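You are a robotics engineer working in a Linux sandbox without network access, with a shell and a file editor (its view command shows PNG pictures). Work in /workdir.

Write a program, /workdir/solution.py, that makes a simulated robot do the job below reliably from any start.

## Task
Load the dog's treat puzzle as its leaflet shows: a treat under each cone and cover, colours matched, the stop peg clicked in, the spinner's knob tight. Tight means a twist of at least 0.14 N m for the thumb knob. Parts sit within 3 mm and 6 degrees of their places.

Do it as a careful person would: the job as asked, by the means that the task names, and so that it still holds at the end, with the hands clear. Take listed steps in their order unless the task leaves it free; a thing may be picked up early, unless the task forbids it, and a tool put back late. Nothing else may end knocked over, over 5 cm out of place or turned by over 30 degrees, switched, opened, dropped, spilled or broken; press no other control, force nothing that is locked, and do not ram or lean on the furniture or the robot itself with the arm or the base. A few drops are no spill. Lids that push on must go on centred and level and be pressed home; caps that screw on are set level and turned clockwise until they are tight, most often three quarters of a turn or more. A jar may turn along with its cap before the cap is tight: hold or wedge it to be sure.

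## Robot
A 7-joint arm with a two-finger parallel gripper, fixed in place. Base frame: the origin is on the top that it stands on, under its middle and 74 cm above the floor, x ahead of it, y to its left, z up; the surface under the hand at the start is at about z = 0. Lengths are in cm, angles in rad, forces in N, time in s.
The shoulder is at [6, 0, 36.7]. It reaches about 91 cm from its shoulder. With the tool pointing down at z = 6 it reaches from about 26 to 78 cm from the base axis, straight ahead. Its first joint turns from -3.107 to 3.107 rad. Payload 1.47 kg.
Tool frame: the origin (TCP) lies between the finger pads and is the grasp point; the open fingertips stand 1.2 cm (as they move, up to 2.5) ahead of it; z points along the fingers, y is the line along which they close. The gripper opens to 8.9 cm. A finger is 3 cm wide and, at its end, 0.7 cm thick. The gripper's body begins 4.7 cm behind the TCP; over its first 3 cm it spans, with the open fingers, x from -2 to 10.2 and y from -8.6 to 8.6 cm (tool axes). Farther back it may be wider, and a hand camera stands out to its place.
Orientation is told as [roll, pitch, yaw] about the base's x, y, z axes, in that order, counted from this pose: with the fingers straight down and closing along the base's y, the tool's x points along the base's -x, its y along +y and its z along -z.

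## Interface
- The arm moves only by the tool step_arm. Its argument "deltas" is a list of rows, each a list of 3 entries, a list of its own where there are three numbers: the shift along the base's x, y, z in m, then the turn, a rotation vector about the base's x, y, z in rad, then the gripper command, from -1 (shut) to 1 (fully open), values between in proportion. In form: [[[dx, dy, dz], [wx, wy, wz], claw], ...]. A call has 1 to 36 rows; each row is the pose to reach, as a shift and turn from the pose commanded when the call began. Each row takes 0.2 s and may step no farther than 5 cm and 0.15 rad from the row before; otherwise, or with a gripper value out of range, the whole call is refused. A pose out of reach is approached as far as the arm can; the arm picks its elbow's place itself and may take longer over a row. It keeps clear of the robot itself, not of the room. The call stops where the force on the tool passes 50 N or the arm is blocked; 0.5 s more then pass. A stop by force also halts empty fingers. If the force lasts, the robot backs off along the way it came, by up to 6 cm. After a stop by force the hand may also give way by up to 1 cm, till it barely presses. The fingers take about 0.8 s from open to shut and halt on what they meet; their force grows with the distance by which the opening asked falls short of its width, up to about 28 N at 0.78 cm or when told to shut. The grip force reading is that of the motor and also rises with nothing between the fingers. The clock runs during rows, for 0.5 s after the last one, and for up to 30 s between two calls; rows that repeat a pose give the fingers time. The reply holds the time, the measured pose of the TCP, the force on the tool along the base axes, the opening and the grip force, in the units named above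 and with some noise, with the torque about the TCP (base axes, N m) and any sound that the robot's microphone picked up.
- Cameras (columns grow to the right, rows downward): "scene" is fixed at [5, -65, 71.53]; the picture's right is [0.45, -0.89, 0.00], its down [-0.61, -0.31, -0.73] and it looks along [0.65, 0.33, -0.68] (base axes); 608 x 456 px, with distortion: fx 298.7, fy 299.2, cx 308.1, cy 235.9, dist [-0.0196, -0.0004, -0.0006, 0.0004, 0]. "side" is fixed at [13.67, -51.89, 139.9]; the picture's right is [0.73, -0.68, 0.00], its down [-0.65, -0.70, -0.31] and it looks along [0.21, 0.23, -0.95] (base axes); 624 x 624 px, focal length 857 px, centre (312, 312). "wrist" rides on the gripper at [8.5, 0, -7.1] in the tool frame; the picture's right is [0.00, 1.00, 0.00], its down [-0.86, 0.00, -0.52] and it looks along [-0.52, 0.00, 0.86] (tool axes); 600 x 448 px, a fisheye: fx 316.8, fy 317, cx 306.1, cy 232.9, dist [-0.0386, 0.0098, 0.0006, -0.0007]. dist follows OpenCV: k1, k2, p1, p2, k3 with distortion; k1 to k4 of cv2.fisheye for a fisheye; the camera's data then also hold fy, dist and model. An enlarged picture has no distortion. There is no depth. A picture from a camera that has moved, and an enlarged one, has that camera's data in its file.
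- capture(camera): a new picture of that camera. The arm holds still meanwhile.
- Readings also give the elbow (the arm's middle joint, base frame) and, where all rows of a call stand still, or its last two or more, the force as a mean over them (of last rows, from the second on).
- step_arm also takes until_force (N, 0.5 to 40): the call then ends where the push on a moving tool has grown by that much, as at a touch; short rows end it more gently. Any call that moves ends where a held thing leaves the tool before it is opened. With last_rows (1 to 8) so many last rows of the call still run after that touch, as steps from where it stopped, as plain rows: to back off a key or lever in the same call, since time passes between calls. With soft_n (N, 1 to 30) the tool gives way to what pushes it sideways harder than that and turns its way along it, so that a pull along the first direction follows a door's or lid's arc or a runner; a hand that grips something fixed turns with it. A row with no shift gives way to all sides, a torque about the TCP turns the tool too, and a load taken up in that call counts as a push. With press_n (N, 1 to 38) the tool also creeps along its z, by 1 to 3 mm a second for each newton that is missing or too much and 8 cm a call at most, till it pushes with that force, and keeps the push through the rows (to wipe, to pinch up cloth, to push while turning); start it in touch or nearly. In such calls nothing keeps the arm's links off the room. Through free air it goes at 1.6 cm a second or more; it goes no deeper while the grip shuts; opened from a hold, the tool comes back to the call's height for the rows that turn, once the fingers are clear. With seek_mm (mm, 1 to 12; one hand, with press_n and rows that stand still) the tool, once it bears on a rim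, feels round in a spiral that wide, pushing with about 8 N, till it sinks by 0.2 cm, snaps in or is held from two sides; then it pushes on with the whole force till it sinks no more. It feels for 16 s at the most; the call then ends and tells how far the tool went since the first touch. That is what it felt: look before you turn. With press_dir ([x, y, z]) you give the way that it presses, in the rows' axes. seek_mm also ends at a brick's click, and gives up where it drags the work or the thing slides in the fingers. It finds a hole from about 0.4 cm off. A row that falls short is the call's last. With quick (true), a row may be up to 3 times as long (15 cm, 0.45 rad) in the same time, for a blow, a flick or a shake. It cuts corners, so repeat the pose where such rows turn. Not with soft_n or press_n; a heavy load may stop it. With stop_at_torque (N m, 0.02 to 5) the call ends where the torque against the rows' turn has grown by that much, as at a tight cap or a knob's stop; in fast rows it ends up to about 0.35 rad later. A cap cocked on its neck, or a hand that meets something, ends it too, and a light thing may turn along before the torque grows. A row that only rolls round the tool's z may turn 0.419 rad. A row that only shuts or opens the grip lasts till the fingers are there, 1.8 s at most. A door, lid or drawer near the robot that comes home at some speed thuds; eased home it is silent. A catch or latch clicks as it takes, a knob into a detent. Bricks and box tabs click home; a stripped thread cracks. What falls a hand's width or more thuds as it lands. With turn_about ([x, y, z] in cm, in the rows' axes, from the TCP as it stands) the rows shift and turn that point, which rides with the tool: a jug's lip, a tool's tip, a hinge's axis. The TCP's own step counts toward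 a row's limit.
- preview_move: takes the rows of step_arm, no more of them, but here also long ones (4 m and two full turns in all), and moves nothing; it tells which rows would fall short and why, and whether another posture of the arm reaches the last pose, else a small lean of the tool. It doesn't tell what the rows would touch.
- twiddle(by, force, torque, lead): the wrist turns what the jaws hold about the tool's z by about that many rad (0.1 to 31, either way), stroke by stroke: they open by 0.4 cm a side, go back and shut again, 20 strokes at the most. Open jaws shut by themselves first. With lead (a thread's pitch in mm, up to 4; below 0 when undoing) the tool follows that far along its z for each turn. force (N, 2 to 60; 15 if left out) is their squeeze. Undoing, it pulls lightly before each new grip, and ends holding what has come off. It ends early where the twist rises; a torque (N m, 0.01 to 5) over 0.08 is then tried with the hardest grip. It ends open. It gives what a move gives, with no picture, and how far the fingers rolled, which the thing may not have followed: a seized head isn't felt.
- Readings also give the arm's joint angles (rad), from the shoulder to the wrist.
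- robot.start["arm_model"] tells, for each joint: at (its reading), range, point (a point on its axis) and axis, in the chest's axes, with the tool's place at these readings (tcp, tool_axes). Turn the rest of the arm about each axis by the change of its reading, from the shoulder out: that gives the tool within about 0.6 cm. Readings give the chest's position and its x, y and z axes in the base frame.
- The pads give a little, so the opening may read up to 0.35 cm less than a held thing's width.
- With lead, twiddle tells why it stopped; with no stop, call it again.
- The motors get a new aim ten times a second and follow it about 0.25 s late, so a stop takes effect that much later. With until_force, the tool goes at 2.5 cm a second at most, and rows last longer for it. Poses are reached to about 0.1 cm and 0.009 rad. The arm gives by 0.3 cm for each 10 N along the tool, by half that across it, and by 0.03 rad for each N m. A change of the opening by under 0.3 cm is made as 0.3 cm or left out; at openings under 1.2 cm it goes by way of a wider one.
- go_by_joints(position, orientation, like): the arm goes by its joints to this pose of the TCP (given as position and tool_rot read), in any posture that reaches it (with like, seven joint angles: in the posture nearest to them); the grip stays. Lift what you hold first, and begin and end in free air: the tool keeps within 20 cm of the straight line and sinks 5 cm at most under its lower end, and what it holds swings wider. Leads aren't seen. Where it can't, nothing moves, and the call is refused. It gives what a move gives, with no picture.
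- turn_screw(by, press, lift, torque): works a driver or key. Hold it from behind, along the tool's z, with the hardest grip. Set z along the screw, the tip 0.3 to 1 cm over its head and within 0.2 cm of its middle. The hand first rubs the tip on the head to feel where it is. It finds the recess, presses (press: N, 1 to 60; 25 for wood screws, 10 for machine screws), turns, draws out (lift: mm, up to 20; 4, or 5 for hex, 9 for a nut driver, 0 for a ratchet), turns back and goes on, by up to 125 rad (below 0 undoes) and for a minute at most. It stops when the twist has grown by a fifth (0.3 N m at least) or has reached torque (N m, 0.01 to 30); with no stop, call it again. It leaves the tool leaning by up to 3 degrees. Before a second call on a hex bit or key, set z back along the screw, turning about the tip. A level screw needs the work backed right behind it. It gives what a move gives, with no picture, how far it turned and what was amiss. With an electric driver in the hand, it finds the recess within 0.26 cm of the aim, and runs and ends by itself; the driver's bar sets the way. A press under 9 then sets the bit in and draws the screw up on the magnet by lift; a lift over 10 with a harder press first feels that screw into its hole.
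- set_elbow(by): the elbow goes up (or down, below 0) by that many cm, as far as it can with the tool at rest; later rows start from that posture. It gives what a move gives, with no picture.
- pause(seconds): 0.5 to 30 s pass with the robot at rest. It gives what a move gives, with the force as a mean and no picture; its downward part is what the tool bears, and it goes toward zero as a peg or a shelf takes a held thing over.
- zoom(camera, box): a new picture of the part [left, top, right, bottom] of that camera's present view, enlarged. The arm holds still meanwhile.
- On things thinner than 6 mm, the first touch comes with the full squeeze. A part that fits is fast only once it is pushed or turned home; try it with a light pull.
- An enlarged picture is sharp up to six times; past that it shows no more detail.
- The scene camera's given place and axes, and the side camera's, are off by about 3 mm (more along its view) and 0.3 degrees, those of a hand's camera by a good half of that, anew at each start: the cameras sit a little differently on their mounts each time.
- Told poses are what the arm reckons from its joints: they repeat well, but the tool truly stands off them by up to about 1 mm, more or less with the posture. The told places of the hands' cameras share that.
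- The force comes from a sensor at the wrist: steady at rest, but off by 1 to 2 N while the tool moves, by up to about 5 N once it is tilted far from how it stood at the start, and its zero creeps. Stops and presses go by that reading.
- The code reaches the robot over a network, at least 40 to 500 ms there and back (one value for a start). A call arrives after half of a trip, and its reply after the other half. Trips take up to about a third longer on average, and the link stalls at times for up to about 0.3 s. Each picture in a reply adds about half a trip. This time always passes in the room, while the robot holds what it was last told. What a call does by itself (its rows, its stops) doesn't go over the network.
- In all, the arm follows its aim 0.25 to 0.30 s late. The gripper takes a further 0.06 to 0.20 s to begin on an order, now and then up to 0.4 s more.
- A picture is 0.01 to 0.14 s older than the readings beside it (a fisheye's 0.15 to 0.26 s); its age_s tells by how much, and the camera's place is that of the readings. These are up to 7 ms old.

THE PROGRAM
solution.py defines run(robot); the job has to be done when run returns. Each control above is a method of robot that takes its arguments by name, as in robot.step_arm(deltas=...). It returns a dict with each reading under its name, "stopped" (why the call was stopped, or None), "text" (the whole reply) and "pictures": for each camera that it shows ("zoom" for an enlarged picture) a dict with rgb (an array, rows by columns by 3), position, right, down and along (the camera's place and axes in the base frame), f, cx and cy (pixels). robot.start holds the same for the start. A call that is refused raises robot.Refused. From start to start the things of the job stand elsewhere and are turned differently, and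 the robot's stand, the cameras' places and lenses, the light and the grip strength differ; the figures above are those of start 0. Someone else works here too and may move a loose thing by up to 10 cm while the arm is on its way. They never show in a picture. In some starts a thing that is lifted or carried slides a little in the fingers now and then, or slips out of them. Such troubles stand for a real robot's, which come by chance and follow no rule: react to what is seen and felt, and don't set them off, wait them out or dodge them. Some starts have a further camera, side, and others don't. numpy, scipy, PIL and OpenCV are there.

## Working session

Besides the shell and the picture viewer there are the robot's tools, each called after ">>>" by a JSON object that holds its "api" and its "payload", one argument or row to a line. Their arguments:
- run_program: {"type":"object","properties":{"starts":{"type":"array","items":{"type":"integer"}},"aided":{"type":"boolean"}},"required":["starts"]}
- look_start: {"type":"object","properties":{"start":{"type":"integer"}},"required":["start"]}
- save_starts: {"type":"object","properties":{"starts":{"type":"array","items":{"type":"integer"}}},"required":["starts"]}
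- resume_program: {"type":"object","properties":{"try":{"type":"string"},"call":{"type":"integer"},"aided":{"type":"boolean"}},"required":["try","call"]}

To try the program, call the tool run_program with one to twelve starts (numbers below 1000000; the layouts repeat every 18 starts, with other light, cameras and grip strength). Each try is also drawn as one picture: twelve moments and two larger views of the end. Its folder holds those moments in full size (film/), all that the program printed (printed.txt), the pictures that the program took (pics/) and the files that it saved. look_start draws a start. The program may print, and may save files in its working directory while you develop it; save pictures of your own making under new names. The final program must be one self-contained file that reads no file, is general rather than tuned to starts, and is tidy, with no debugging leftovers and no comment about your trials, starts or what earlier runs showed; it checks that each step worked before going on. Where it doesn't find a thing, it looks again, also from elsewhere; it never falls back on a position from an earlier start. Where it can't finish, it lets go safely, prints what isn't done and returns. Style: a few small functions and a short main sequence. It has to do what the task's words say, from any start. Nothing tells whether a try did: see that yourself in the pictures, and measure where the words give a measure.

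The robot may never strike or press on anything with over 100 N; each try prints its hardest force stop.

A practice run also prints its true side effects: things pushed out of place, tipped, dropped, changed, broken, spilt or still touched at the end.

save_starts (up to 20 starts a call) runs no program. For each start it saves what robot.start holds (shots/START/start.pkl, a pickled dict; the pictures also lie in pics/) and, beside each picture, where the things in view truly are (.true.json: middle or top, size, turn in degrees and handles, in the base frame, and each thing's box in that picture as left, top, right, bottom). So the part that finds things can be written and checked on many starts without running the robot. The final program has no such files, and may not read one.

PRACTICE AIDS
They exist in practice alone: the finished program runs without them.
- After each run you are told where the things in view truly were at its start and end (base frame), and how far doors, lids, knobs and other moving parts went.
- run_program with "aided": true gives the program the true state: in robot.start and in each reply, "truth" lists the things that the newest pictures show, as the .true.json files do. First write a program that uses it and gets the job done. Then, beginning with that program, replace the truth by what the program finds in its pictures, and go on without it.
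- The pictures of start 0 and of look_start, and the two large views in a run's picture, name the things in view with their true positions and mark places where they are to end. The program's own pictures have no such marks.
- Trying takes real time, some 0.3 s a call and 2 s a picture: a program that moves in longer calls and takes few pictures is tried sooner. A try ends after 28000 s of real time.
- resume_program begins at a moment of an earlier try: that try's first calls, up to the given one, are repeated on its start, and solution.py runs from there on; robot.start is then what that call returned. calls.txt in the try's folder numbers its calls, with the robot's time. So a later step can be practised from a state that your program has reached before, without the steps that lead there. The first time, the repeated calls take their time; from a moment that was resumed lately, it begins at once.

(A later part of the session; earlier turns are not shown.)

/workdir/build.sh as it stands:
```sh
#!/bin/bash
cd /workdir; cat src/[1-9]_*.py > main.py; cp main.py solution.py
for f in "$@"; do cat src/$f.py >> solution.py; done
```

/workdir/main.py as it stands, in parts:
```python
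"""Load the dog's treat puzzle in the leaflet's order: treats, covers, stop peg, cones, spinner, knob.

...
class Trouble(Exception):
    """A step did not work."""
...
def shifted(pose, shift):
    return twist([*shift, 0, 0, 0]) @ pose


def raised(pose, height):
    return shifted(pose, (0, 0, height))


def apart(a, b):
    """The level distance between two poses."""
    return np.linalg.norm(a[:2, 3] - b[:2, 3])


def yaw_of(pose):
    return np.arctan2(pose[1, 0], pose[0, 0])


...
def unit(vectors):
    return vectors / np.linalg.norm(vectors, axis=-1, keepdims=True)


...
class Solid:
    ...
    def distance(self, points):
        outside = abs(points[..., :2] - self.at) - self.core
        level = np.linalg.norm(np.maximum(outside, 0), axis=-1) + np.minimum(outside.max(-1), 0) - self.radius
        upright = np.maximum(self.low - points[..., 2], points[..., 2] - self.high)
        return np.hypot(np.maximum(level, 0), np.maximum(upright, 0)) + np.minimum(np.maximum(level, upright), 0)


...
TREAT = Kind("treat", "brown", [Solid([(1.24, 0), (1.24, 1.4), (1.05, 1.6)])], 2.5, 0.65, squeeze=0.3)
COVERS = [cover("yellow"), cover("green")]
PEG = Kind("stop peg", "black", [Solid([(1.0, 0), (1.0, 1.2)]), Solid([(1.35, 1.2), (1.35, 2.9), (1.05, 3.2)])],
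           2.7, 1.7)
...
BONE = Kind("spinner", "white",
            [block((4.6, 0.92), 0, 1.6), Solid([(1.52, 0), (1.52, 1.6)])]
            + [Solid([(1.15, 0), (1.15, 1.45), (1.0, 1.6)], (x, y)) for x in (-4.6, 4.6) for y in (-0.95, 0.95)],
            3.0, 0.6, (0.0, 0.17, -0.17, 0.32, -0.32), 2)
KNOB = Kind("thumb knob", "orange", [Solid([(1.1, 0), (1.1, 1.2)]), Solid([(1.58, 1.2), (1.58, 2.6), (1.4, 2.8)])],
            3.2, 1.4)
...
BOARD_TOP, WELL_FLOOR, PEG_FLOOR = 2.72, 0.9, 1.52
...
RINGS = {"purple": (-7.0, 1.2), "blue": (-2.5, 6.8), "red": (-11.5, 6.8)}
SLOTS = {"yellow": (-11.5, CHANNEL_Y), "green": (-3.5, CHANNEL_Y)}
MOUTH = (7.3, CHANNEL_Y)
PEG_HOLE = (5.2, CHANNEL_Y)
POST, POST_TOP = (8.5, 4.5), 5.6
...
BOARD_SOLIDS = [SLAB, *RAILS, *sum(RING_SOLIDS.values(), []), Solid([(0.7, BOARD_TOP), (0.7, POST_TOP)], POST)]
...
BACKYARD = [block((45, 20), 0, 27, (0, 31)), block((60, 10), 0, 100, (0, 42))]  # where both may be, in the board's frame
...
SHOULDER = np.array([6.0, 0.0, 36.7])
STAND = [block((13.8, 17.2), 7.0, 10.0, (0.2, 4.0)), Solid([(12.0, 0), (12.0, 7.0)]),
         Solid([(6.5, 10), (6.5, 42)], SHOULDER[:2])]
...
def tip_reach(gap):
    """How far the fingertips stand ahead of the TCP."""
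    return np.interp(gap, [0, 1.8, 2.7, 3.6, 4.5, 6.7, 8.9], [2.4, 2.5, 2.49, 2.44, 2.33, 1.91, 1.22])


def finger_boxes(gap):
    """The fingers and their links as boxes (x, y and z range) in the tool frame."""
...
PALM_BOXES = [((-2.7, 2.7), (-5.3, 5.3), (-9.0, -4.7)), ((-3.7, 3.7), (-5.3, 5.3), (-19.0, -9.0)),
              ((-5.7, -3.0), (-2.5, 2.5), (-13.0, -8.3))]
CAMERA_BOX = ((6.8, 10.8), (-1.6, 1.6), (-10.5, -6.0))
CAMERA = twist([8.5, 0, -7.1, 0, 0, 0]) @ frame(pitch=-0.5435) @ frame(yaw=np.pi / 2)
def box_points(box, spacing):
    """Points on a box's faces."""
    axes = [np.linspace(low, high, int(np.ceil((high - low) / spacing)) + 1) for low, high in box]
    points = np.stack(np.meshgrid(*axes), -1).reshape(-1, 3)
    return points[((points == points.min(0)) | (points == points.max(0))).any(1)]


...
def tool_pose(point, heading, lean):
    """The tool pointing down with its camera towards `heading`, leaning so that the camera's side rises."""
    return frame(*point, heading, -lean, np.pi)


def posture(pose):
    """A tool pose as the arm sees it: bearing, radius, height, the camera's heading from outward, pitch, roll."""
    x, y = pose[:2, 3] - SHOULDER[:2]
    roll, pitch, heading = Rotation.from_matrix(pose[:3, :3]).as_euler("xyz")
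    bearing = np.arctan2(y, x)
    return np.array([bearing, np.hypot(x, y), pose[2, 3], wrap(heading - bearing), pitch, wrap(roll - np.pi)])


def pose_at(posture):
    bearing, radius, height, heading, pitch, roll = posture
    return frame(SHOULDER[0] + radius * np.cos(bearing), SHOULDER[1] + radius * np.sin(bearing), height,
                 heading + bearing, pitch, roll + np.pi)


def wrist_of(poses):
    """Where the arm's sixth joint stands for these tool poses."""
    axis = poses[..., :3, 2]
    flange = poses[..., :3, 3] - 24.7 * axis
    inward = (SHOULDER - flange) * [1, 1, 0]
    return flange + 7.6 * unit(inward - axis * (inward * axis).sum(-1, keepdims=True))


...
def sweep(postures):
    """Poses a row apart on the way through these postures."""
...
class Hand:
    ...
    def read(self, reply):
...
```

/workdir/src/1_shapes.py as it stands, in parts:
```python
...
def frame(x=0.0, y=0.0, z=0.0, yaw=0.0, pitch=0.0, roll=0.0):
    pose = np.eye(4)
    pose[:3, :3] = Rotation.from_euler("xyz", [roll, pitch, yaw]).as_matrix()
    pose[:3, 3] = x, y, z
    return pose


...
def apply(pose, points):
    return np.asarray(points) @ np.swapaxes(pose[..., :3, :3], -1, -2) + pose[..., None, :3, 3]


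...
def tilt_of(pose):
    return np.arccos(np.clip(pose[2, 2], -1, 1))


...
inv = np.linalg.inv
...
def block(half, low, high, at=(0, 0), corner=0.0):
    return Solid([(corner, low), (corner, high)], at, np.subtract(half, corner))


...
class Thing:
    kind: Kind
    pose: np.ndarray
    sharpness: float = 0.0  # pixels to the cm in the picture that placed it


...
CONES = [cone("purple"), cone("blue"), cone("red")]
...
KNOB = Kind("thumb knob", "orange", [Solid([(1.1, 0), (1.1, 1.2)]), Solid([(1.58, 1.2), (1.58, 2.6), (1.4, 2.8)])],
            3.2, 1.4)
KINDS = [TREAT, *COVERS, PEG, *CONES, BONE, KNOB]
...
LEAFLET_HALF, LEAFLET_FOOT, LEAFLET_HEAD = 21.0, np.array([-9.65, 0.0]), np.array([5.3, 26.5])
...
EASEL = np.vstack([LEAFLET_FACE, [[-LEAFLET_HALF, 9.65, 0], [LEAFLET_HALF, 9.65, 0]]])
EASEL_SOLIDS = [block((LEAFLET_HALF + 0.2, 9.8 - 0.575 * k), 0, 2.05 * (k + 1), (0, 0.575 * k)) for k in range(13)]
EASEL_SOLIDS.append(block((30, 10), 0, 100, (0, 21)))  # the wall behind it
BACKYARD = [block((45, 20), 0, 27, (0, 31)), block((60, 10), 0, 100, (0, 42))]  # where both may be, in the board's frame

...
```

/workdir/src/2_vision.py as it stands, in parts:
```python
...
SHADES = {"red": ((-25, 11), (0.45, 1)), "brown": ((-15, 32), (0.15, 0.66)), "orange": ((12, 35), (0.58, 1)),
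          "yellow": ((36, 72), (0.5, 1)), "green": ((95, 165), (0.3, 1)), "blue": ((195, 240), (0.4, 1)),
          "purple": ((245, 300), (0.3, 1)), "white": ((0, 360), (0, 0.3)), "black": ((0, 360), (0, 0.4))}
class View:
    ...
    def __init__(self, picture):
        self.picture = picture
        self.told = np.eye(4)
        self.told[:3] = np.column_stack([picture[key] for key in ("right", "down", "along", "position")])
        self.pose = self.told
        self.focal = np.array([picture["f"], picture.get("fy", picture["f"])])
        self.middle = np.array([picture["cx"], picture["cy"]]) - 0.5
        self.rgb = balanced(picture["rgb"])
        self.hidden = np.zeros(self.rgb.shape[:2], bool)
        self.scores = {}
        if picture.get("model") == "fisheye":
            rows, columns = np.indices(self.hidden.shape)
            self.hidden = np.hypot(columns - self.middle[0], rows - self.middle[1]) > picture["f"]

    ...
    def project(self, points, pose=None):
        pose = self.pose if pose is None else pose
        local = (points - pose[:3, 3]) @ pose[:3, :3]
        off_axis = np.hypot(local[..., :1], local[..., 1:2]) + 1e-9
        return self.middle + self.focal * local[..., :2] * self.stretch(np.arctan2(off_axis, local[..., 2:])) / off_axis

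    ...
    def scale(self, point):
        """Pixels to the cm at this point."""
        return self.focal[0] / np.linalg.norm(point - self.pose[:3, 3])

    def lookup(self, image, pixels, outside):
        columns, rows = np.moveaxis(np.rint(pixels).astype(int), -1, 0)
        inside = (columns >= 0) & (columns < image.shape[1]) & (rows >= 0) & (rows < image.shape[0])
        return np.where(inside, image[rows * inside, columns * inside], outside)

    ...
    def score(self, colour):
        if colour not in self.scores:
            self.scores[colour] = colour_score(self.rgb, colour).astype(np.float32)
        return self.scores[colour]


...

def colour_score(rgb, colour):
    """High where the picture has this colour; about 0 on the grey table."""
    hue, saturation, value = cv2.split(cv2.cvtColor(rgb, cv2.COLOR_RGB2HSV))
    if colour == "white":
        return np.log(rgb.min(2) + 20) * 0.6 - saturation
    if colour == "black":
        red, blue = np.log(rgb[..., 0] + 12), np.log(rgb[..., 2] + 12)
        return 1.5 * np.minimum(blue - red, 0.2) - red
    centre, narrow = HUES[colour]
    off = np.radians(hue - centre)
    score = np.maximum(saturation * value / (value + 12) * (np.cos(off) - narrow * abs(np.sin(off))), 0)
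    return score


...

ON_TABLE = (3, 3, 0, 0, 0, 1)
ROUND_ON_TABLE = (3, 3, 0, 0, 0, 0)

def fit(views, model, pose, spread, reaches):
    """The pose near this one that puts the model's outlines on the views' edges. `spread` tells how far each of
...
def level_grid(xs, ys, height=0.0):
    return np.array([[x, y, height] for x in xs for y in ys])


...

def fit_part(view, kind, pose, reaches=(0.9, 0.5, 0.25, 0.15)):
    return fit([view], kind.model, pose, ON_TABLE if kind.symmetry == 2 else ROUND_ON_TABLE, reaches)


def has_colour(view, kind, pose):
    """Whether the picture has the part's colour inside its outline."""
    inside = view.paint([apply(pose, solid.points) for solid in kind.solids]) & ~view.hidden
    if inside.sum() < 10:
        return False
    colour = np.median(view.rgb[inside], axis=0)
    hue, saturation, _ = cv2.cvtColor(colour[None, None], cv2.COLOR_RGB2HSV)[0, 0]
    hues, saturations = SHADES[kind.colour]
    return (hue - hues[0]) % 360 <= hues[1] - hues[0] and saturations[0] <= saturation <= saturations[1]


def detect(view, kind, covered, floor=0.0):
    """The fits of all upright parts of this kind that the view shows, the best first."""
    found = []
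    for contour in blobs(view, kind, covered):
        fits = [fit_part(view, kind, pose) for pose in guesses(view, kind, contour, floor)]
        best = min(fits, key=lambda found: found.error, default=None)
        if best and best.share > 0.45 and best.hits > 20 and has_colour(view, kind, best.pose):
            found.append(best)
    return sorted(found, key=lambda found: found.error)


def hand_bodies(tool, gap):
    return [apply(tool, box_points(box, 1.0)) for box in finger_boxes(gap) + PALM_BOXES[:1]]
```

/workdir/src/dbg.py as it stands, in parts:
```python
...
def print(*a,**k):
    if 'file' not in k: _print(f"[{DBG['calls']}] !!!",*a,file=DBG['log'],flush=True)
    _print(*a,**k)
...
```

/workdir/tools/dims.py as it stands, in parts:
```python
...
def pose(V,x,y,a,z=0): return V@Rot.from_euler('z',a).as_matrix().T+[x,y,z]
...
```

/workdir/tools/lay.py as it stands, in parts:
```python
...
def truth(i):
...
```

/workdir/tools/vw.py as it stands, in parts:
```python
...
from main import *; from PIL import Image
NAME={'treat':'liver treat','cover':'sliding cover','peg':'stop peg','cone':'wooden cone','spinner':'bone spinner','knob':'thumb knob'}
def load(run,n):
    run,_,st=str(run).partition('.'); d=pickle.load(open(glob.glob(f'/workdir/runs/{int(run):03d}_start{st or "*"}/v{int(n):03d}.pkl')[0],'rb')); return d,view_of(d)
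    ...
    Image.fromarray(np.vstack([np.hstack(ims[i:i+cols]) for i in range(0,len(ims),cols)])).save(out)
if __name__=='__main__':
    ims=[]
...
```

View /tmp/m.png

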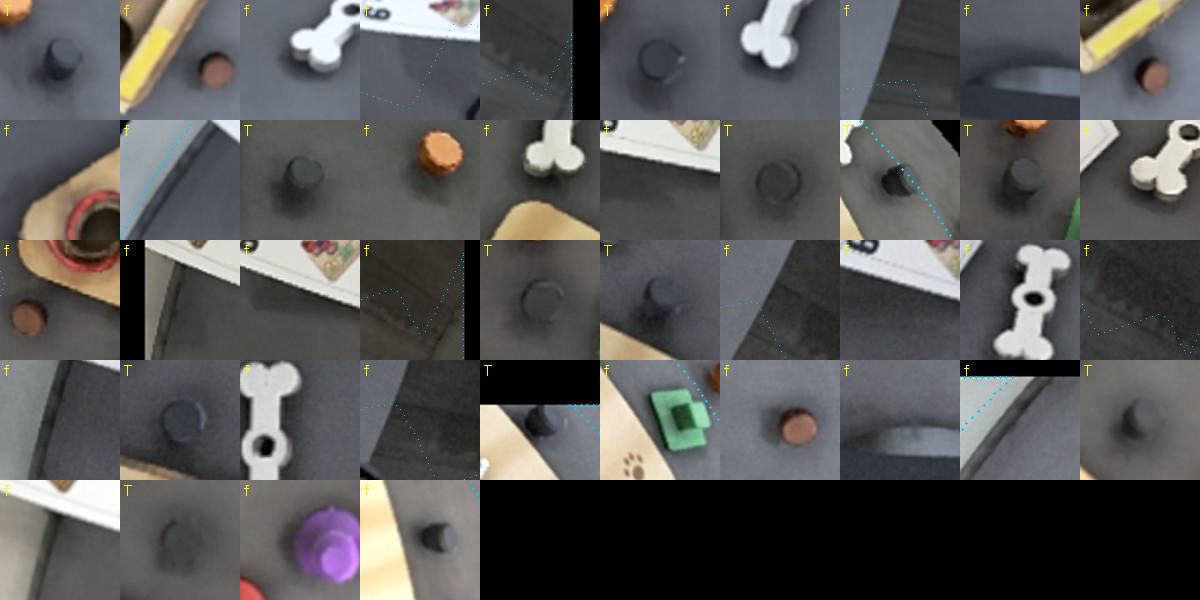

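```bash
cd /workdir && python3 - <<'E'
p='src/1_shapes.py'; s=open(p).read()
a=s.index("EASEL_SOLIDS = "); b=s.index("BACKYARD")
s=s[:a]+'''EASEL_SLOPE = frame(0, *LEAFLET_FOOT, roll=-np.arctan2(*(LEAFLET_HEAD - LEAFLET_FOOT)))
EASEL_SOLID = block((LEAFLET_HALF + 0.1, 9), -10, 30.6, (0, 9))  # in the sloping frame
WALL = block((30, 10), 0, 100, (0, 21))
'''+s[b:]
s=s.replace('''    sharpness: float = 0.0  # pixels to the cm in the picture that placed it
''','''    quality: float = 0.0  # of the sighting that placed it

    def bodies(self):
        return [apply(self.pose, solid.points) for solid in self.kind.solids]

    def middle(self):
        return apply(self.pose, [0, 0, self.kind.height / 2])[0]
''')
open(p,'w').write(s)

p='src/2_vision.py'; s=open(p).read()
s=s.replace('''    off = np.radians(hue - centre)
    score = np.maximum(saturation * value / (value + 12) * (np.cos(off) - narrow * abs(np.sin(off))), 0)
    return score
''','''    if colour == "orange":  # where its red is overexposed, it looks yellower than it is
        hue = hue - np.clip(hue - centre, 0, 22) * glare
    off = np.radians(hue - centre)
    return np.maximum(saturation * value / (value + 12) * (np.cos(off) - narrow * abs(np.sin(off))), 0)
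''')
s=s.replace("def colour_score(rgb, colour):","def colour_score(rgb, glare, colour):")
s=s.replace("colour_score(self.rgb, colour)","colour_score(self.rgb, self.glare, colour)")
s=s.replace('''        self.hidden = np.zeros(self.rgb.shape[:2], bool)
''','''        self.glare = np.clip((picture["rgb"][..., 0] - 235.0) / 12, 0, 1)
        self.hidden = np.zeros(self.rgb.shape[:2], bool)
''')
s=s.replace('''    hues, saturations = SHADES[kind.colour]
    return (hue - hues[0]) % 360 <= hues[1] - hues[0] and saturations[0] <= saturation <= saturations[1]
''','''    hues, saturations = SHADES[kind.colour]
    glare = np.median(view.glare[inside])
    return ((hue - hues[0]) % 360 <= hues[1] - hues[0] + 18 * glare
            and saturations[0] - 0.2 * glare <= saturation <= saturations[1])
''')
a=s.index("def fit_part"); b=s.index("def has_colour")
s=s[:a]+'''def fit_part(view, kind, pose):
    """Fit a part that may have moved or turned on its support."""
    base = frame(*pose[:3, 3])
    model = {kind.colour: Thing(kind, inv(base) @ pose).bodies()}
    spread = ON_TABLE if kind.symmetry == 2 or tilt_of(pose) > UPRIGHT else ROUND_ON_TABLE
    found = fit([view], model, base, spread, (0.9, 0.5, 0.25, 0.15))
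    found.pose = found.pose @ inv(base) @ pose
    return found


'''+s[b:]
s=s.replace("if best and best.share > 0.45 and best.hits > 20 and","if best and best.error < 0.125 and best.hits > 20 and")
s=s.replace('''def hand_bodies(''','''def spots_of_colour(views, kind, centre, count):
    """The points near this centre where all the views show a patch of the part's colour and size."""
    steps = np.arange(-20, 20.1, 0.5)
    points = np.vstack([level_grid(centre[0] + steps, centre[1] + steps, height) for height in np.arange(0.9, 7, 0.7)])
    responses = []
    for view in views:
        size = kind.width * view.scale(centre) / 3
        score = np.where(view.hidden, np.median(view.score(kind.colour)), view.score(kind.colour))
        patches = cv2.GaussianBlur(score, (0, 0), size) - cv2.GaussianBlur(score, (0, 0), 2.5 * size)
        responses.append(view.lookup(np.where(view.hidden, 0, patches), view.project(points), 0))
    response, spots = np.sort(responses, axis=0)[-2:].min(0) + np.mean(responses, axis=0), []
    for _ in range(count):
        spots.append(points[response.argmax()])
        response[np.linalg.norm((points - spots[-1]) * [1, 1, 0.5], axis=1) < 2.5] = -np.inf
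    return spots


def find_anyhow(views, kind, centre):
    """The best fit of a part near this centre, whichever way up it lies, or None."""
    middle = frame(z=kind.height / 2)
    model = {kind.colour: Thing(kind, inv(middle)).bodies()}
    spread = (1, 1, 1, 0.5, 0.5, 0.5 * (kind.symmetry == 2))
    yaws = np.arange(0, 6.2, np.pi / 4)
    if kind.symmetry == 2:
        turns = [(yaw, pitch) for yaw in yaws[:4] for pitch in (0, np.pi)]
    else:
        turns = [(0, 0), (0, np.pi)] + [(yaw, np.pi / 2) for yaw in yaws]
    fits = [fit(views, model, frame(*spot, *turn), spread, (1.2, 0.6))
            for spot in spots_of_colour(views, kind, centre, 4) for turn in turns]
    fits = [fit(views, model, found.pose, spread, (0.5, 0.25, 0.15)) for found in sorted(fits, key=lambda found: found.error)[:6]]
    for found in sorted(fits, key=lambda found: found.error):
        found.pose = found.pose @ inv(middle)
        if found.error < 0.13 and found.hits > 50 and sum(has_colour(view, kind, found.pose) for view in views) >= 2:
            return found
    return None


def hand_bodies(''')
s=s.replace("ON_TABLE = (3, 3, 0, 0, 0, 1)\n","UPRIGHT = 0.12  # the most that a standing part seems to lean\nON_TABLE = (3, 3, 0, 0, 0, 1)\n",1)
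open(p,'w').write(s)
E
./build.sh; cat > /tmp/t.py <<'E'
import sys,glob,time,re; sys.path[:0]=['/workdir','/workdir/tools']
from vw import *
np.set_printoptions(precision=2,suppress=True,linewidth=170)
for n in (226,266):
    d,v=load('19.4',n); P=[p for k,p in d['loose'] if KINDS[k] is KNOB][0]; f=fit_part(v,KNOB,P); print(f.share,f.error,has_colour(v,KNOB,f.pose),f.pose[:2,3])
print([f[-7:-4] for f in sorted(glob.glob('/workdir/runs/019_start1/v*.pkl')) if 175<int(f[-7:-4])<200])
for ns in ((177,179,181),(177,192),(179,181,189)):
  try:
    L=[load('19.1',n) for n in ns]
  except Exception as e: print(e); continue
  t=time.time(); f=find_anyhow([v for d,v in L],CONES[1],np.array([26,-9,0.])); print(time.time()-t, f and (f.error,f.share,Thing(CONES[1],f.pose).middle(),np.degrees(tilt_of(f.pose))))
E
OMP_NUM_THREADS=1 python3 /tmp/t.py
```

```text
0.9 0.06148958428176519 True [ 64.64 -37.15]
0.7875 0.06988081666093844 True [ 64.61 -37.11]
['177', '179', '181', '183', '185', '187', '189', '192']
1.9451112747192383 (np.float64(0.031588592983209686), np.float64(0.918918918918919), array([ 27.54, -13.81,   3.83]), np.float64(31.549787824207446))
1.921661376953125 (np.float64(0.07261986256077495), np.float64(0.8690476190476191), array([ 25.47, -12.2 ,   1.45]), np.float64(89.69594044249712))
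2.6090195178985596 (np.float64(0.0443831408291129), np.float64(1.0), array([ 25.54, -12.09,   1.74]), np.float64(109.57839401776927))
```

```bash
cd /workdir && cat > src/4_plan.py <<'E'


# ---------------------------------------------------------------- planning

LEANS = np.radians([0, 8, -8, 15, -15, 22, -22, 30, -30, 37, 44, 50, 56])
OPEN, LET_GO = 2.0, 0.8  # how much wider than a part the fingers stand to come to it, and to leave it
APPROACH, LIFT = 7.0, 3.5
RESTS = [(11.5, -4.5), (9.5, -1.0), (3.0, 1.0), (12.5, 8.0)]  # flat places on the board


def hand_balls(gap):
    """The hand as balls in the tool frame: centres, and radii that hold a safety margin."""
    boxes = zip(finger_boxes(gap) + PALM_BOXES + [CAMERA_BOX], [0, 0.1, 0.4, 0.6] * 2 + [0.8] * 4)
    balls = [(point, margin) for box, margin in boxes for point in box_points(box, 0.75 + 1.5 * margin)]
    return np.array([point for point, _ in balls]), np.array([margin for _, margin in balls])


def grip_on(kind, heading, lean):
    """The tool's pose on a part, in the part's frame. A leaning hand holds with its fingers' lower corners."""
    aside = min(0.9, 1.5 * abs(lean))
    corner = kind.grip_height - min(0.35, 1.4 * abs(lean))
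    height = corner + (1.5 - aside) * np.sin(abs(lean)) + 0.6 * np.cos(lean)
    return tool_pose((0, 0, height), heading, lean) @ frame(np.sign(lean) * aside, 0, 0.6 - tip_reach(kind.width))


def backed(poses, distance):
    """Tool poses drawn back from a grip, between straight up and along the fingers."""
    poses = np.array(poses)
    poses[..., :3, 3] += distance * unit([0, 0, 1] - poses[..., :3, 2])
    return poses


class Scene:
    """What is known to stand on the table."""

    def __init__(self):
        self.board = self.leaflet = None
        self.loose = []
        self.fitted = []  # things in their places, with poses in the board's frame
        self.homes = []  # points of the table on which parts stood at first

    def things(self):
        return self.loose + [Thing(thing.kind, self.board @ thing.pose) for thing in self.fitted]

    def add(self, new):
        """Take note of a loose thing, unless a better sighting speaks against it."""
        twins = [thing for thing in self.loose + self.fitted if thing.kind is new.kind and new.kind is not TREAT]
        rivals = twins + [thing for thing in self.loose if apart(thing.pose, new.pose) < 2.2]
        if all(thing.quality < new.quality and thing not in self.fitted for thing in rivals):
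            self.loose = [thing for thing in self.loose if thing not in rivals] + [new]

    def obstacles(self):
        """Poses with their solids, and a margin to keep from them."""
        found = [(np.eye(4), STAND, 0.5)]
        if self.leaflet is not None:
            found += [(self.leaflet @ EASEL_SLOPE, [EASEL_SOLID], 0.3), (self.leaflet, [WALL], 0)]
        elif self.board is not None:
            found.append((self.board, BACKYARD, 0))
        if self.board is not None:
            found.append((self.board, BOARD_SOLIDS, 0))
        return found + [(thing.pose, thing.kind.solids, 0.2) for thing in self.things()]

    def clearances(self, centres, radii, skip=None):
        """For each set of balls, its distances from the table and from every obstacle, as far as they are small."""
        found = [(centres[..., 2] - radii).min(1)]
        for pose, solids, margin in self.obstacles():
            if skip is None or pose is not skip.pose:
                local = apply(inv(pose), centres)
                corners, border = np.vstack([solid.points for solid in solids]), radii[:, None] + 4
                near = np.all((local > corners.min(0) - border) & (local < corners.max(0) + border), -1)
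                distances = np.full(near.shape, np.inf)
                distances[near] = np.min([solid.distance(local[near]) for solid in solids], axis=0)
                found.append((distances - radii).min(1) - margin)
        return np.array(found)

    def room(self, poses, gap, skip=None, load=None):
        """The clearances of the hand, its load and the wrist at these tool poses."""
        points, radii = hand_balls(gap)
        if load:
            points = np.vstack([points, apply(load.pose, load.kind.points[::3])])
            radii = np.pad(radii, (0, len(points) - len(radii)))
        wrist = wrist_of(poses)
        forearm = unit(unit(SHOULDER - wrist) + [0, 0, 0.7])
        arm = np.stack([poses[:, :3, 3] - 23 * poses[:, :3, 2], wrist, wrist + 9 * forearm], 1)
        centres = np.concatenate([apply(poses, points), arm], 1)
        return self.clearances(centres, np.append(radii, [6.0, 6.5, 5.5]), skip)

    def costs(self, poses, gap, skip=None, least=0.1):
        """How awkward each tool pose is; infinite where it is out of reach or nearer than `least` to something."""
        poses = np.array(poses)
        stretch = np.linalg.norm(wrist_of(poses) - SHOULDER, axis=1)
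        heading = abs(np.array([posture(pose)[3] for pose in poses]))
        costs = (0.3 * heading + 2 * np.maximum(heading - 1.8, 0)
                 + 0.3 * np.maximum(stretch - 60, 0) + 0.3 * np.maximum(20 - stretch, 0))
        reached = (stretch > 16) & (stretch < np.where(heading > 2.1, 50, 63.3)) & (heading < 2.9)
        costs[~reached] = np.inf
        if reached.any():
            room = self.room(poses[reached], gap, skip)
            costs[reached] += np.where(room.min(0) < least, np.inf, (np.maximum(1.3 - room[1:], 0) ** 2).sum(0))
        return costs

    def pick_costs(self, tools, thing):
        """The cost of coming to a thing with each of these tool poses, and of lifting it."""
        stages = [tools, backed(tools, APPROACH / 2), backed(tools, APPROACH), raised(tools, LIFT)]
        return sum(self.costs(poses, thing.kind.width + OPEN, thing) for poses in stages) / 2.5

    def place_costs(self, places, grip, thing):
        """The cost of letting go of a thing at each of these poses, with the tool at `grip` on it."""
        drops = places[:, 2, 3] - places[:, 2, 3].min()
        return self.costs(places @ grip, thing.kind.width + LET_GO, thing) + 1.5 * drops

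    def grasp(self, thing, places, steepest=np.inf, headings=None):
        """The best tool pose on a standing thing from which it can be brought to one of these poses, or None."""
        kind, best, least = thing.kind, None, np.inf
        for lean in LEANS[abs(LEANS) <= steepest]:
            for heading in headings or kind.twists:
                grip, cost = grip_on(kind, heading, lean), 6 * abs(lean) + abs(np.sin(2 * heading))
                if cost < least:
                    tools = thing.pose @ kind.turns @ grip
                    picks = cost + self.pick_costs(tools, thing)
                    cost = picks.min() + (self.place_costs(places, grip, thing).min() if picks.min() < least else 0)
                    if cost < least:
                        best, least = tools[picks.argmin()], cost
        return best

    def any_grasp(self, thing):
        """A tool pose on a thing, however it lies, from which it can be put down nearest to upright, or None."""
        kind = thing.kind
        leans = np.radians(np.arange(-180, 180, 7.5))
        holds = [(0, 0.9), (0, 0.5), (0.7, 0.6), (-0.7, 0.6)]  # how far the tips stand aside and beyond the part's axis
        grips = np.array([[tool_pose((0, 0, kind.grip_height + 0.5), heading, lean) @ frame(aside, 0, depth - tip_reach(kind.width))
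                           for heading in kind.twists for aside, depth in holds] for lean in leans])
        tools = thing.pose @ kind.turns[:, None, None] @ grips
        slope, downward = abs(tools[..., 2, 1]), -tools[..., 2, 2]
        unturned = np.maximum(np.maximum(leans - 1.1, -leans - 0.4), 0)[:, None]
        costs = 8 * unturned + 2 * np.arccos(np.clip(downward, -1, 1)) + 5 * slope + 0.1 * (np.arange(grips.shape[1]) % 4)
        usable = (slope < slope.min() + 0.15) & (downward > 0.5)
        tools, costs = tools[usable], costs[usable]
        for batch in np.array_split(costs.argsort(), len(costs) // 200 + 1):
            totals = costs[batch] + self.pick_costs(tools[batch], thing)
            if totals.min() < np.inf:
                return tools[batch[totals.argmin()]]
        return None

    def rest(self, load):
        """A tool pose at which to put the load down on a free and handy place, as near to upright as may be."""
        spots = np.vstack([apply(self.board, [[*spot, BOARD_TOP] for spot in RESTS]), *self.homes])
        upright = np.arctan2(-load.pose[0, 2], -load.pose[2, 2])
        gap = load.kind.width + LET_GO
        tools, costs = [], []
        for lean in np.unique(np.clip(upright, -np.arange(0.1, 1.4, 0.12), np.arange(0.1, 1.4, 0.12))):
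            tool = tool_pose((0, 0, 0), 0, lean)
            part, fingers = Thing(load.kind, tool @ load.pose), apply(tool, hand_balls(gap)[0])
            lowest = min(np.vstack(part.bodies())[:, 2].min(), fingers[:, 2].min() - 0.25)
            tool = shifted(tool, -np.append(part.middle()[:2], lowest))
            for spot in spots:
                bearing, radius = posture(frame(*spot))[:2]
                for heading in np.arange(-1.8, 1.9, 0.6):
                    tools.append(frame(*spot, bearing + heading) @ tool)
                    costs.append(10 * tilt_of(part.pose) * (1 + spot[2] / 10) + max(0, 28 - radius, radius - 64))
        tools = np.array(tools)
        points = apply(tools @ load.pose, load.kind.points[::3])
        points[..., 2] = BOARD_TOP + 0.8
        free = self.clearances(points, np.zeros(points.shape[1]))[1:].min(0)
        costs = np.where(free > 0.7, costs + np.maximum(3 - free, 0) + self.costs(tools, gap), np.inf)
        if costs.min() == np.inf:
            raise Trouble(f"there is no place to put the {load.kind.name} down")
        return tools[costs.argmin()]

    def viewpoint(self, point, distance, gap, heading, best_lean):
        """A tool pose that shows this point from that far, with the camera's heading from outward near this one."""
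        poses, costs = [], []
        for turn in np.linspace(-2.4, 2.4, 13):
            for lean in np.radians([-10, 0, 15, 30, 45, 60]):
                bearing = np.arctan2(point[1], point[0] - SHOULDER[0])
                pose = tool_pose((0, 0, 0), bearing + turn, lean)
                poses.append(shifted(pose, point - apply(pose @ CAMERA, [0, 0, distance])[0]))
                costs.append(3 * abs(lean - best_lean) + 2 * abs(turn - heading))
        costs += self.costs(poses, gap, least=2.0)
        return poses[costs.argmin()] if costs.min() < np.inf else None

    def route(self, start, goal, gap, load=None):
        """Poses from a posture to a tool pose that keep clear of everything, and as low as they can."""
        end = posture(goal)
        least = min(1.5, self.room(np.array([pose_at(start), goal]), gap, load=load).min() - 0.1)
        for height in (0, 7, 8.5, 10, 11.5, 13, 15, 18, 24, 31, 38):
            for radii in ((0, 100), (28, 64), (38, 55)):
                ends = np.array([start, start, start, end, end, end])
                ends[1:5, 2] = np.maximum(ends[1:5, 2], height)
                ends[2:4, 1] = np.clip(ends[2:4, 1], *radii)
                poses = np.array(sweep(ends) + [goal] * 2)
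                stretch = np.linalg.norm(wrist_of(poses) - SHOULDER, axis=1)
                if 14 < stretch.min() and stretch.max() < 64.2 and self.room(poses, gap, load=load).min() > least:
                    return list(poses)
        raise Trouble("there is no free way for the arm")
E
cat > tools/t_plan.py <<'E'
import sys,pickle,time; sys.path[:0]=['/workdir','/workdir/tools']
from main import *; from lay import truth
np.set_printoptions(precision=2,suppress=True,linewidth=170)
K={'liver treat':[TREAT]*5,'sliding cover':COVERS,'stop peg':[PEG],'wooden cone':CONES,'bone spinner':[BONE],'thumb knob':[KNOB]}
def scene(i):
    T=truth(i); s=Scene(); P=lambda t: frame(*t['centre'][:2],0,np.radians(t['yaw']))
    s.board=P([t for t in T if 'board' in t['name']][0]); l=[t for t in T if 'leaflet' in t['name']]
    s.leaflet=P(l[0]) if l else s.board@frame(0,28)
    for n,ks in K.items(): s.loose+=[Thing(k,P(t)) for k,t in zip(ks,[t for t in T if t['name']==n])]
    s.homes=[t.pose[:3,3] for t in s.loose]; return s
def desc(g): return '--' if g is None else f'{-np.degrees(posture(g)[4]):.0f}/{posture(g)[3]:.1f}'
if __name__=='__main__':
  for i in map(int,sys.argv[1:] or range(18)):
    s=scene(i); out=[]; t0=time.time(); wells=[*SLOTS.values(),*RINGS.values()]
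    for th in sorted(s.loose,key=lambda t:KINDS.index(t.kind)):
        k=th.kind; steep=1
        if k is TREAT: w=wells.pop(0); stops=[frame(*w,z) for z in (2.5,2.9,3.4,4,4.7)]
        elif k in COVERS: stops=[frame(*MOUTH,BOARD_TOP)]
        elif k is PEG: stops=[frame(*PEG_HOLE,1.6)]
        elif k in CONES: stops=[frame(*RINGS[k.colour],2.8)]
        elif k is BONE: stops=[frame(*POST,2.8)]
        else: stops=[frame(*POST,4.4)]; steep=0
        places=(s.board@np.array(stops)[:,None]@k.turns).reshape(-1,4,4)
        g=s.grasp(th,places,steep); st=desc(g)
        if g is None:
            g=s.any_grasp(th); st='S'+desc(g)
            if g is not None:
                s.loose.remove(th); L=Thing(k,inv(g)@th.pose); r=s.rest(L); th.pose=r@L.pose; s.loose.append(th); st+=f'>t{np.degrees(tilt_of(th.pose)):.0f}z{th.pose[2,3]:.1f}>'+desc(s.grasp(th,places,steep))
        out.append(k.colour[:3]+':'+st); s.loose.remove(th)
        if k in COVERS:
            th.pose=s.board@stops[0]; stops=[frame(*SLOTS[k.colour],BOARD_TOP)]; g=s.grasp(th,s.board@stops[0]@k.turns,headings=[np.pi/2]); out[-1]+='|'+desc(g)
        if k is not TREAT: s.fitted.append(Thing(k,stops[-1]))
    print(i,f'{time.time()-t0:.0f}s',*out,flush=True)
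E
python3 - <<'E'
p='/workdir/src/1_shapes.py'; s=open(p).read()
s=s.replace("yaw_of(pose):\n    return np.arctan2(pose[1, 0], pose[0, 0])","yaw_of(pose):\n    return np.arctan2(pose[1, 0], pose[0, 0])")
open(p,'w').write(s)
E
./build.sh; (OMP_NUM_THREADS=1 python3 tools/t_plan.py 0 1 2 3 4 5 6 7 8 > /tmp/a.txt 2>&1 &  OMP_NUM_THREADS=1 python3 tools/t_plan.py 9 10 11 12 13 14 15 16 17 > /tmp/b.txt 2>&1; wait); cat /tmp/a.txt /tmp/b.txt
```

```text
0 4s bro:-0/0.0 bro:-15/-0.0 bro:-22/-0.1 bro:-0/0.3 bro:-8/-0.0 yel:-0/0.4|-0/1.3 gre:-0/-0.0|-0/1.3 bla:15/-0.1 pur:-0/0.0 blu:-0/-0.1 red:-0/0.0 whi:37/-0.3 ora:S22/0.1>t28z0.5>-20/-0.8
1 5s bro:-0/-0.0 bro:-22/0.0 bro:S-- bro:-15/-0.1 bro:-8/-0.1 yel:22/-0.2|-0/1.3 gre:-0/-0.1|-0/1.3 bla:8/0.0 pur:-0/-0.1 blu:-15/0.1 red:-0/0.1 whi:8/-0.1 ora:S22/0.1>t28z0.5>-28/-0.0
2 4s bro:-8/-0.2 bro:-8/-0.1 bro:-30/-0.6 bro:-0/-0.1 bro:-0/0.1 yel:30/-0.5|-0/1.4 gre:-0/-0.1|-0/1.4 bla:8/-0.1 pur:-0/-0.1 blu:-0/0.1 red:-0/-0.0 whi:S30/-0.2>t36z3.4>-34/-0.4 ora:S15/0.1>t21z0.4>-21/-0.0
3 4s bro:-0/0.1 bro:-22/0.0 bro:-8/-0.1 bro:-8/0.1 bro:-0/-0.1 yel:8/-0.7|-0/1.3 gre:8/-0.6|-0/1.3 bla:-0/-0.1 pur:-0/0.0 blu:-0/-0.1 red:-0/0.0 whi:30/-0.1 ora:S22/-0.1>t28z0.5>-28/-0.0
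4 4s bro:-8/0.0 bro:-22/-0.1 bro:-8/0.0 bro:-8/-0.1 bro:-0/0.2 yel:22/0.5|-0/1.1 gre:-0/-0.3|-0/1.1 bla:8/-0.1 pur:-0/0.1 blu:-0/-0.0 red:-0/-0.0 whi:30/-0.2 ora:-0/0.1
5 3s bro:-0/0.2 bro:-0/-0.1 bro:8/-0.0 bro:-0/0.1 bro:-0/0.1 yel:37/2.9|-0/-1.4 gre:-30/0.3|-0/-1.4 bla:-22/-0.1 pur:22/0.1 blu:37/0.1 red:-0/0.1 whi:-0/-1.2 ora:-0/0.1
6 4s bro:-8/-0.1 bro:-0/-0.2 bro:-22/-0.0 bro:-0/0.1 bro:-8/-0.0 yel:22/-0.0|-0/1.3 gre:-0/-0.1|-0/1.3 bla:8/-0.0 pur:-0/0.1 blu:-0/0.1 red:-0/0.0 whi:22/-0.3 ora:S30/0.1>t36z0.6>-36/-0.0
7 4s bro:-0/-0.2 bro:-8/0.1 bro:-8/0.0 bro:-0/-0.0 bro:-22/-0.1 yel:22/-0.3|-0/1.2 gre:-0/-0.1|-0/1.2 bla:-0/-0.1 pur:-0/-0.1 blu:-0/-0.1 red:-0/-0.1 whi:30/0.0 ora:S22/-0.0>t28z0.5>-27/0.3
8 4s bro:-0/1.0 bro:-22/-0.0 bro:-22/-0.4 bro:-0/0.0 bro:-8/-0.1 yel:30/0.4|-0/1.3 gre:-0/-0.2|-0/1.3 bla:-0/-0.1 pur:-0/0.1 blu:-15/0.1 red:-0/-0.1 whi:30/-0.3 ora:S7/-0.1>t13z0.3>-13/-0.0
9 3s bro:-0/0.1 bro:8/0.0 bro:30/0.1 bro:-0/-0.2 bro:8/-0.0 yel:-0/-0.0|-0/1.0 gre:-0/-0.2|-0/1.0 bla:-8/0.0 pur:8/0.0 blu:30/0.1 red:-0/0.1 whi:30/2.6 ora:-0/-0.0
10 3s bro:-0/0.0 bro:-0/-0.0 bro:37/0.1 bro:-0/0.1 bro:8/0.0 yel:-8/-0.2|-0/1.2 gre:-0/0.4|-0/1.2 bla:-22/0.1 pur:8/0.1 blu:30/0.0 red:-0/-0.1 whi:30/-2.8 ora:S-8/0.0>t13z0.3>13/-0.0
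11 3s bro:-0/-0.1 bro:-0/-0.1 bro:22/0.1 bro:-0/0.4 bro:15/-0.0 yel:-0/0.3|-0/0.6 gre:-0/0.0|-0/0.6 bla:-8/0.1 pur:8/0.1 blu:15/-0.0 red:-0/0.1 whi:37/2.5 ora:S-15/-0.1>t21z0.4>21/-0.0
12 4s bro:-0/0.4 bro:-22/-0.3 bro:-15/-0.1 bro:-0/-0.3 bro:-0/-0.1 yel:15/-0.2|-0/1.3 gre:8/-0.2|-0/1.3 bla:-0/-0.0 pur:-0/-0.1 blu:-15/0.1 red:-0/-0.0 whi:30/-0.2 ora:S30/0.1>t36z0.6>-36/-0.0
13 4s bro:-30/-0.2 bro:-15/0.1 bro:-22/0.2 bro:-0/0.7 bro:-8/-0.0 yel:30/-0.5|-0/1.2 gre:-0/-0.6|-0/1.2 bla:-0/0.1 pur:-0/0.1 blu:-30/0.0 red:-0/-0.1 whi:8/-0.2 ora:-0/-0.1
14 5s bro:-0/-0.0 bro:-15/0.0 bro:-0/-0.1 bro:-0/-0.3 bro:-0/-0.4 yel:-22/1.2|-30/-0.3 gre:S-22/0.2>t28z0.9>6/-0.0|-30/-0.3 bla:-30/-0.0 pur:-0/0.1 blu:-0/0.1 red:-0/0.0 whi:-0/-1.3 ora:-0/-0.0
15 4s bro:-8/0.1 bro:-15/-0.1 bro:-22/0.1 bro:-0/-0.2 bro:-0/-0.0 yel:30/-0.3|-0/1.2 gre:-0/-0.3|-0/1.2 bla:-0/0.0 pur:-0/0.1 blu:-15/-0.0 red:-0/-0.1 whi:37/-0.5 ora:S45/-0.0>t51z0.9>48/2.7
16 4s bro:-0/-0.1 bro:-0/0.1 bro:-0/0.0 bro:-0/0.0 bro:-0/-0.0 yel:-30/0.5|-22/-0.5 gre:-30/0.2|-22/-0.5 bla:-22/-0.1 pur:-0/-0.0 blu:-0/-0.1 red:-0/-0.0 whi:-0/-1.2 ora:S-8/0.0>t13z0.3>13/-0.0
17 4s bro:-8/0.1 bro:-8/-0.1 bro:-22/0.1 bro:-0/-1.2 bro:-8/0.1 yel:30/0.4|-0/1.3 gre:-0/-0.2|-0/1.3 bla:8/0.1 pur:-0/-0.1 blu:-0/0.0 red:-0/0.0 whi:37/-0.6 ora:S30/-0.0>t36z0.6>--
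```

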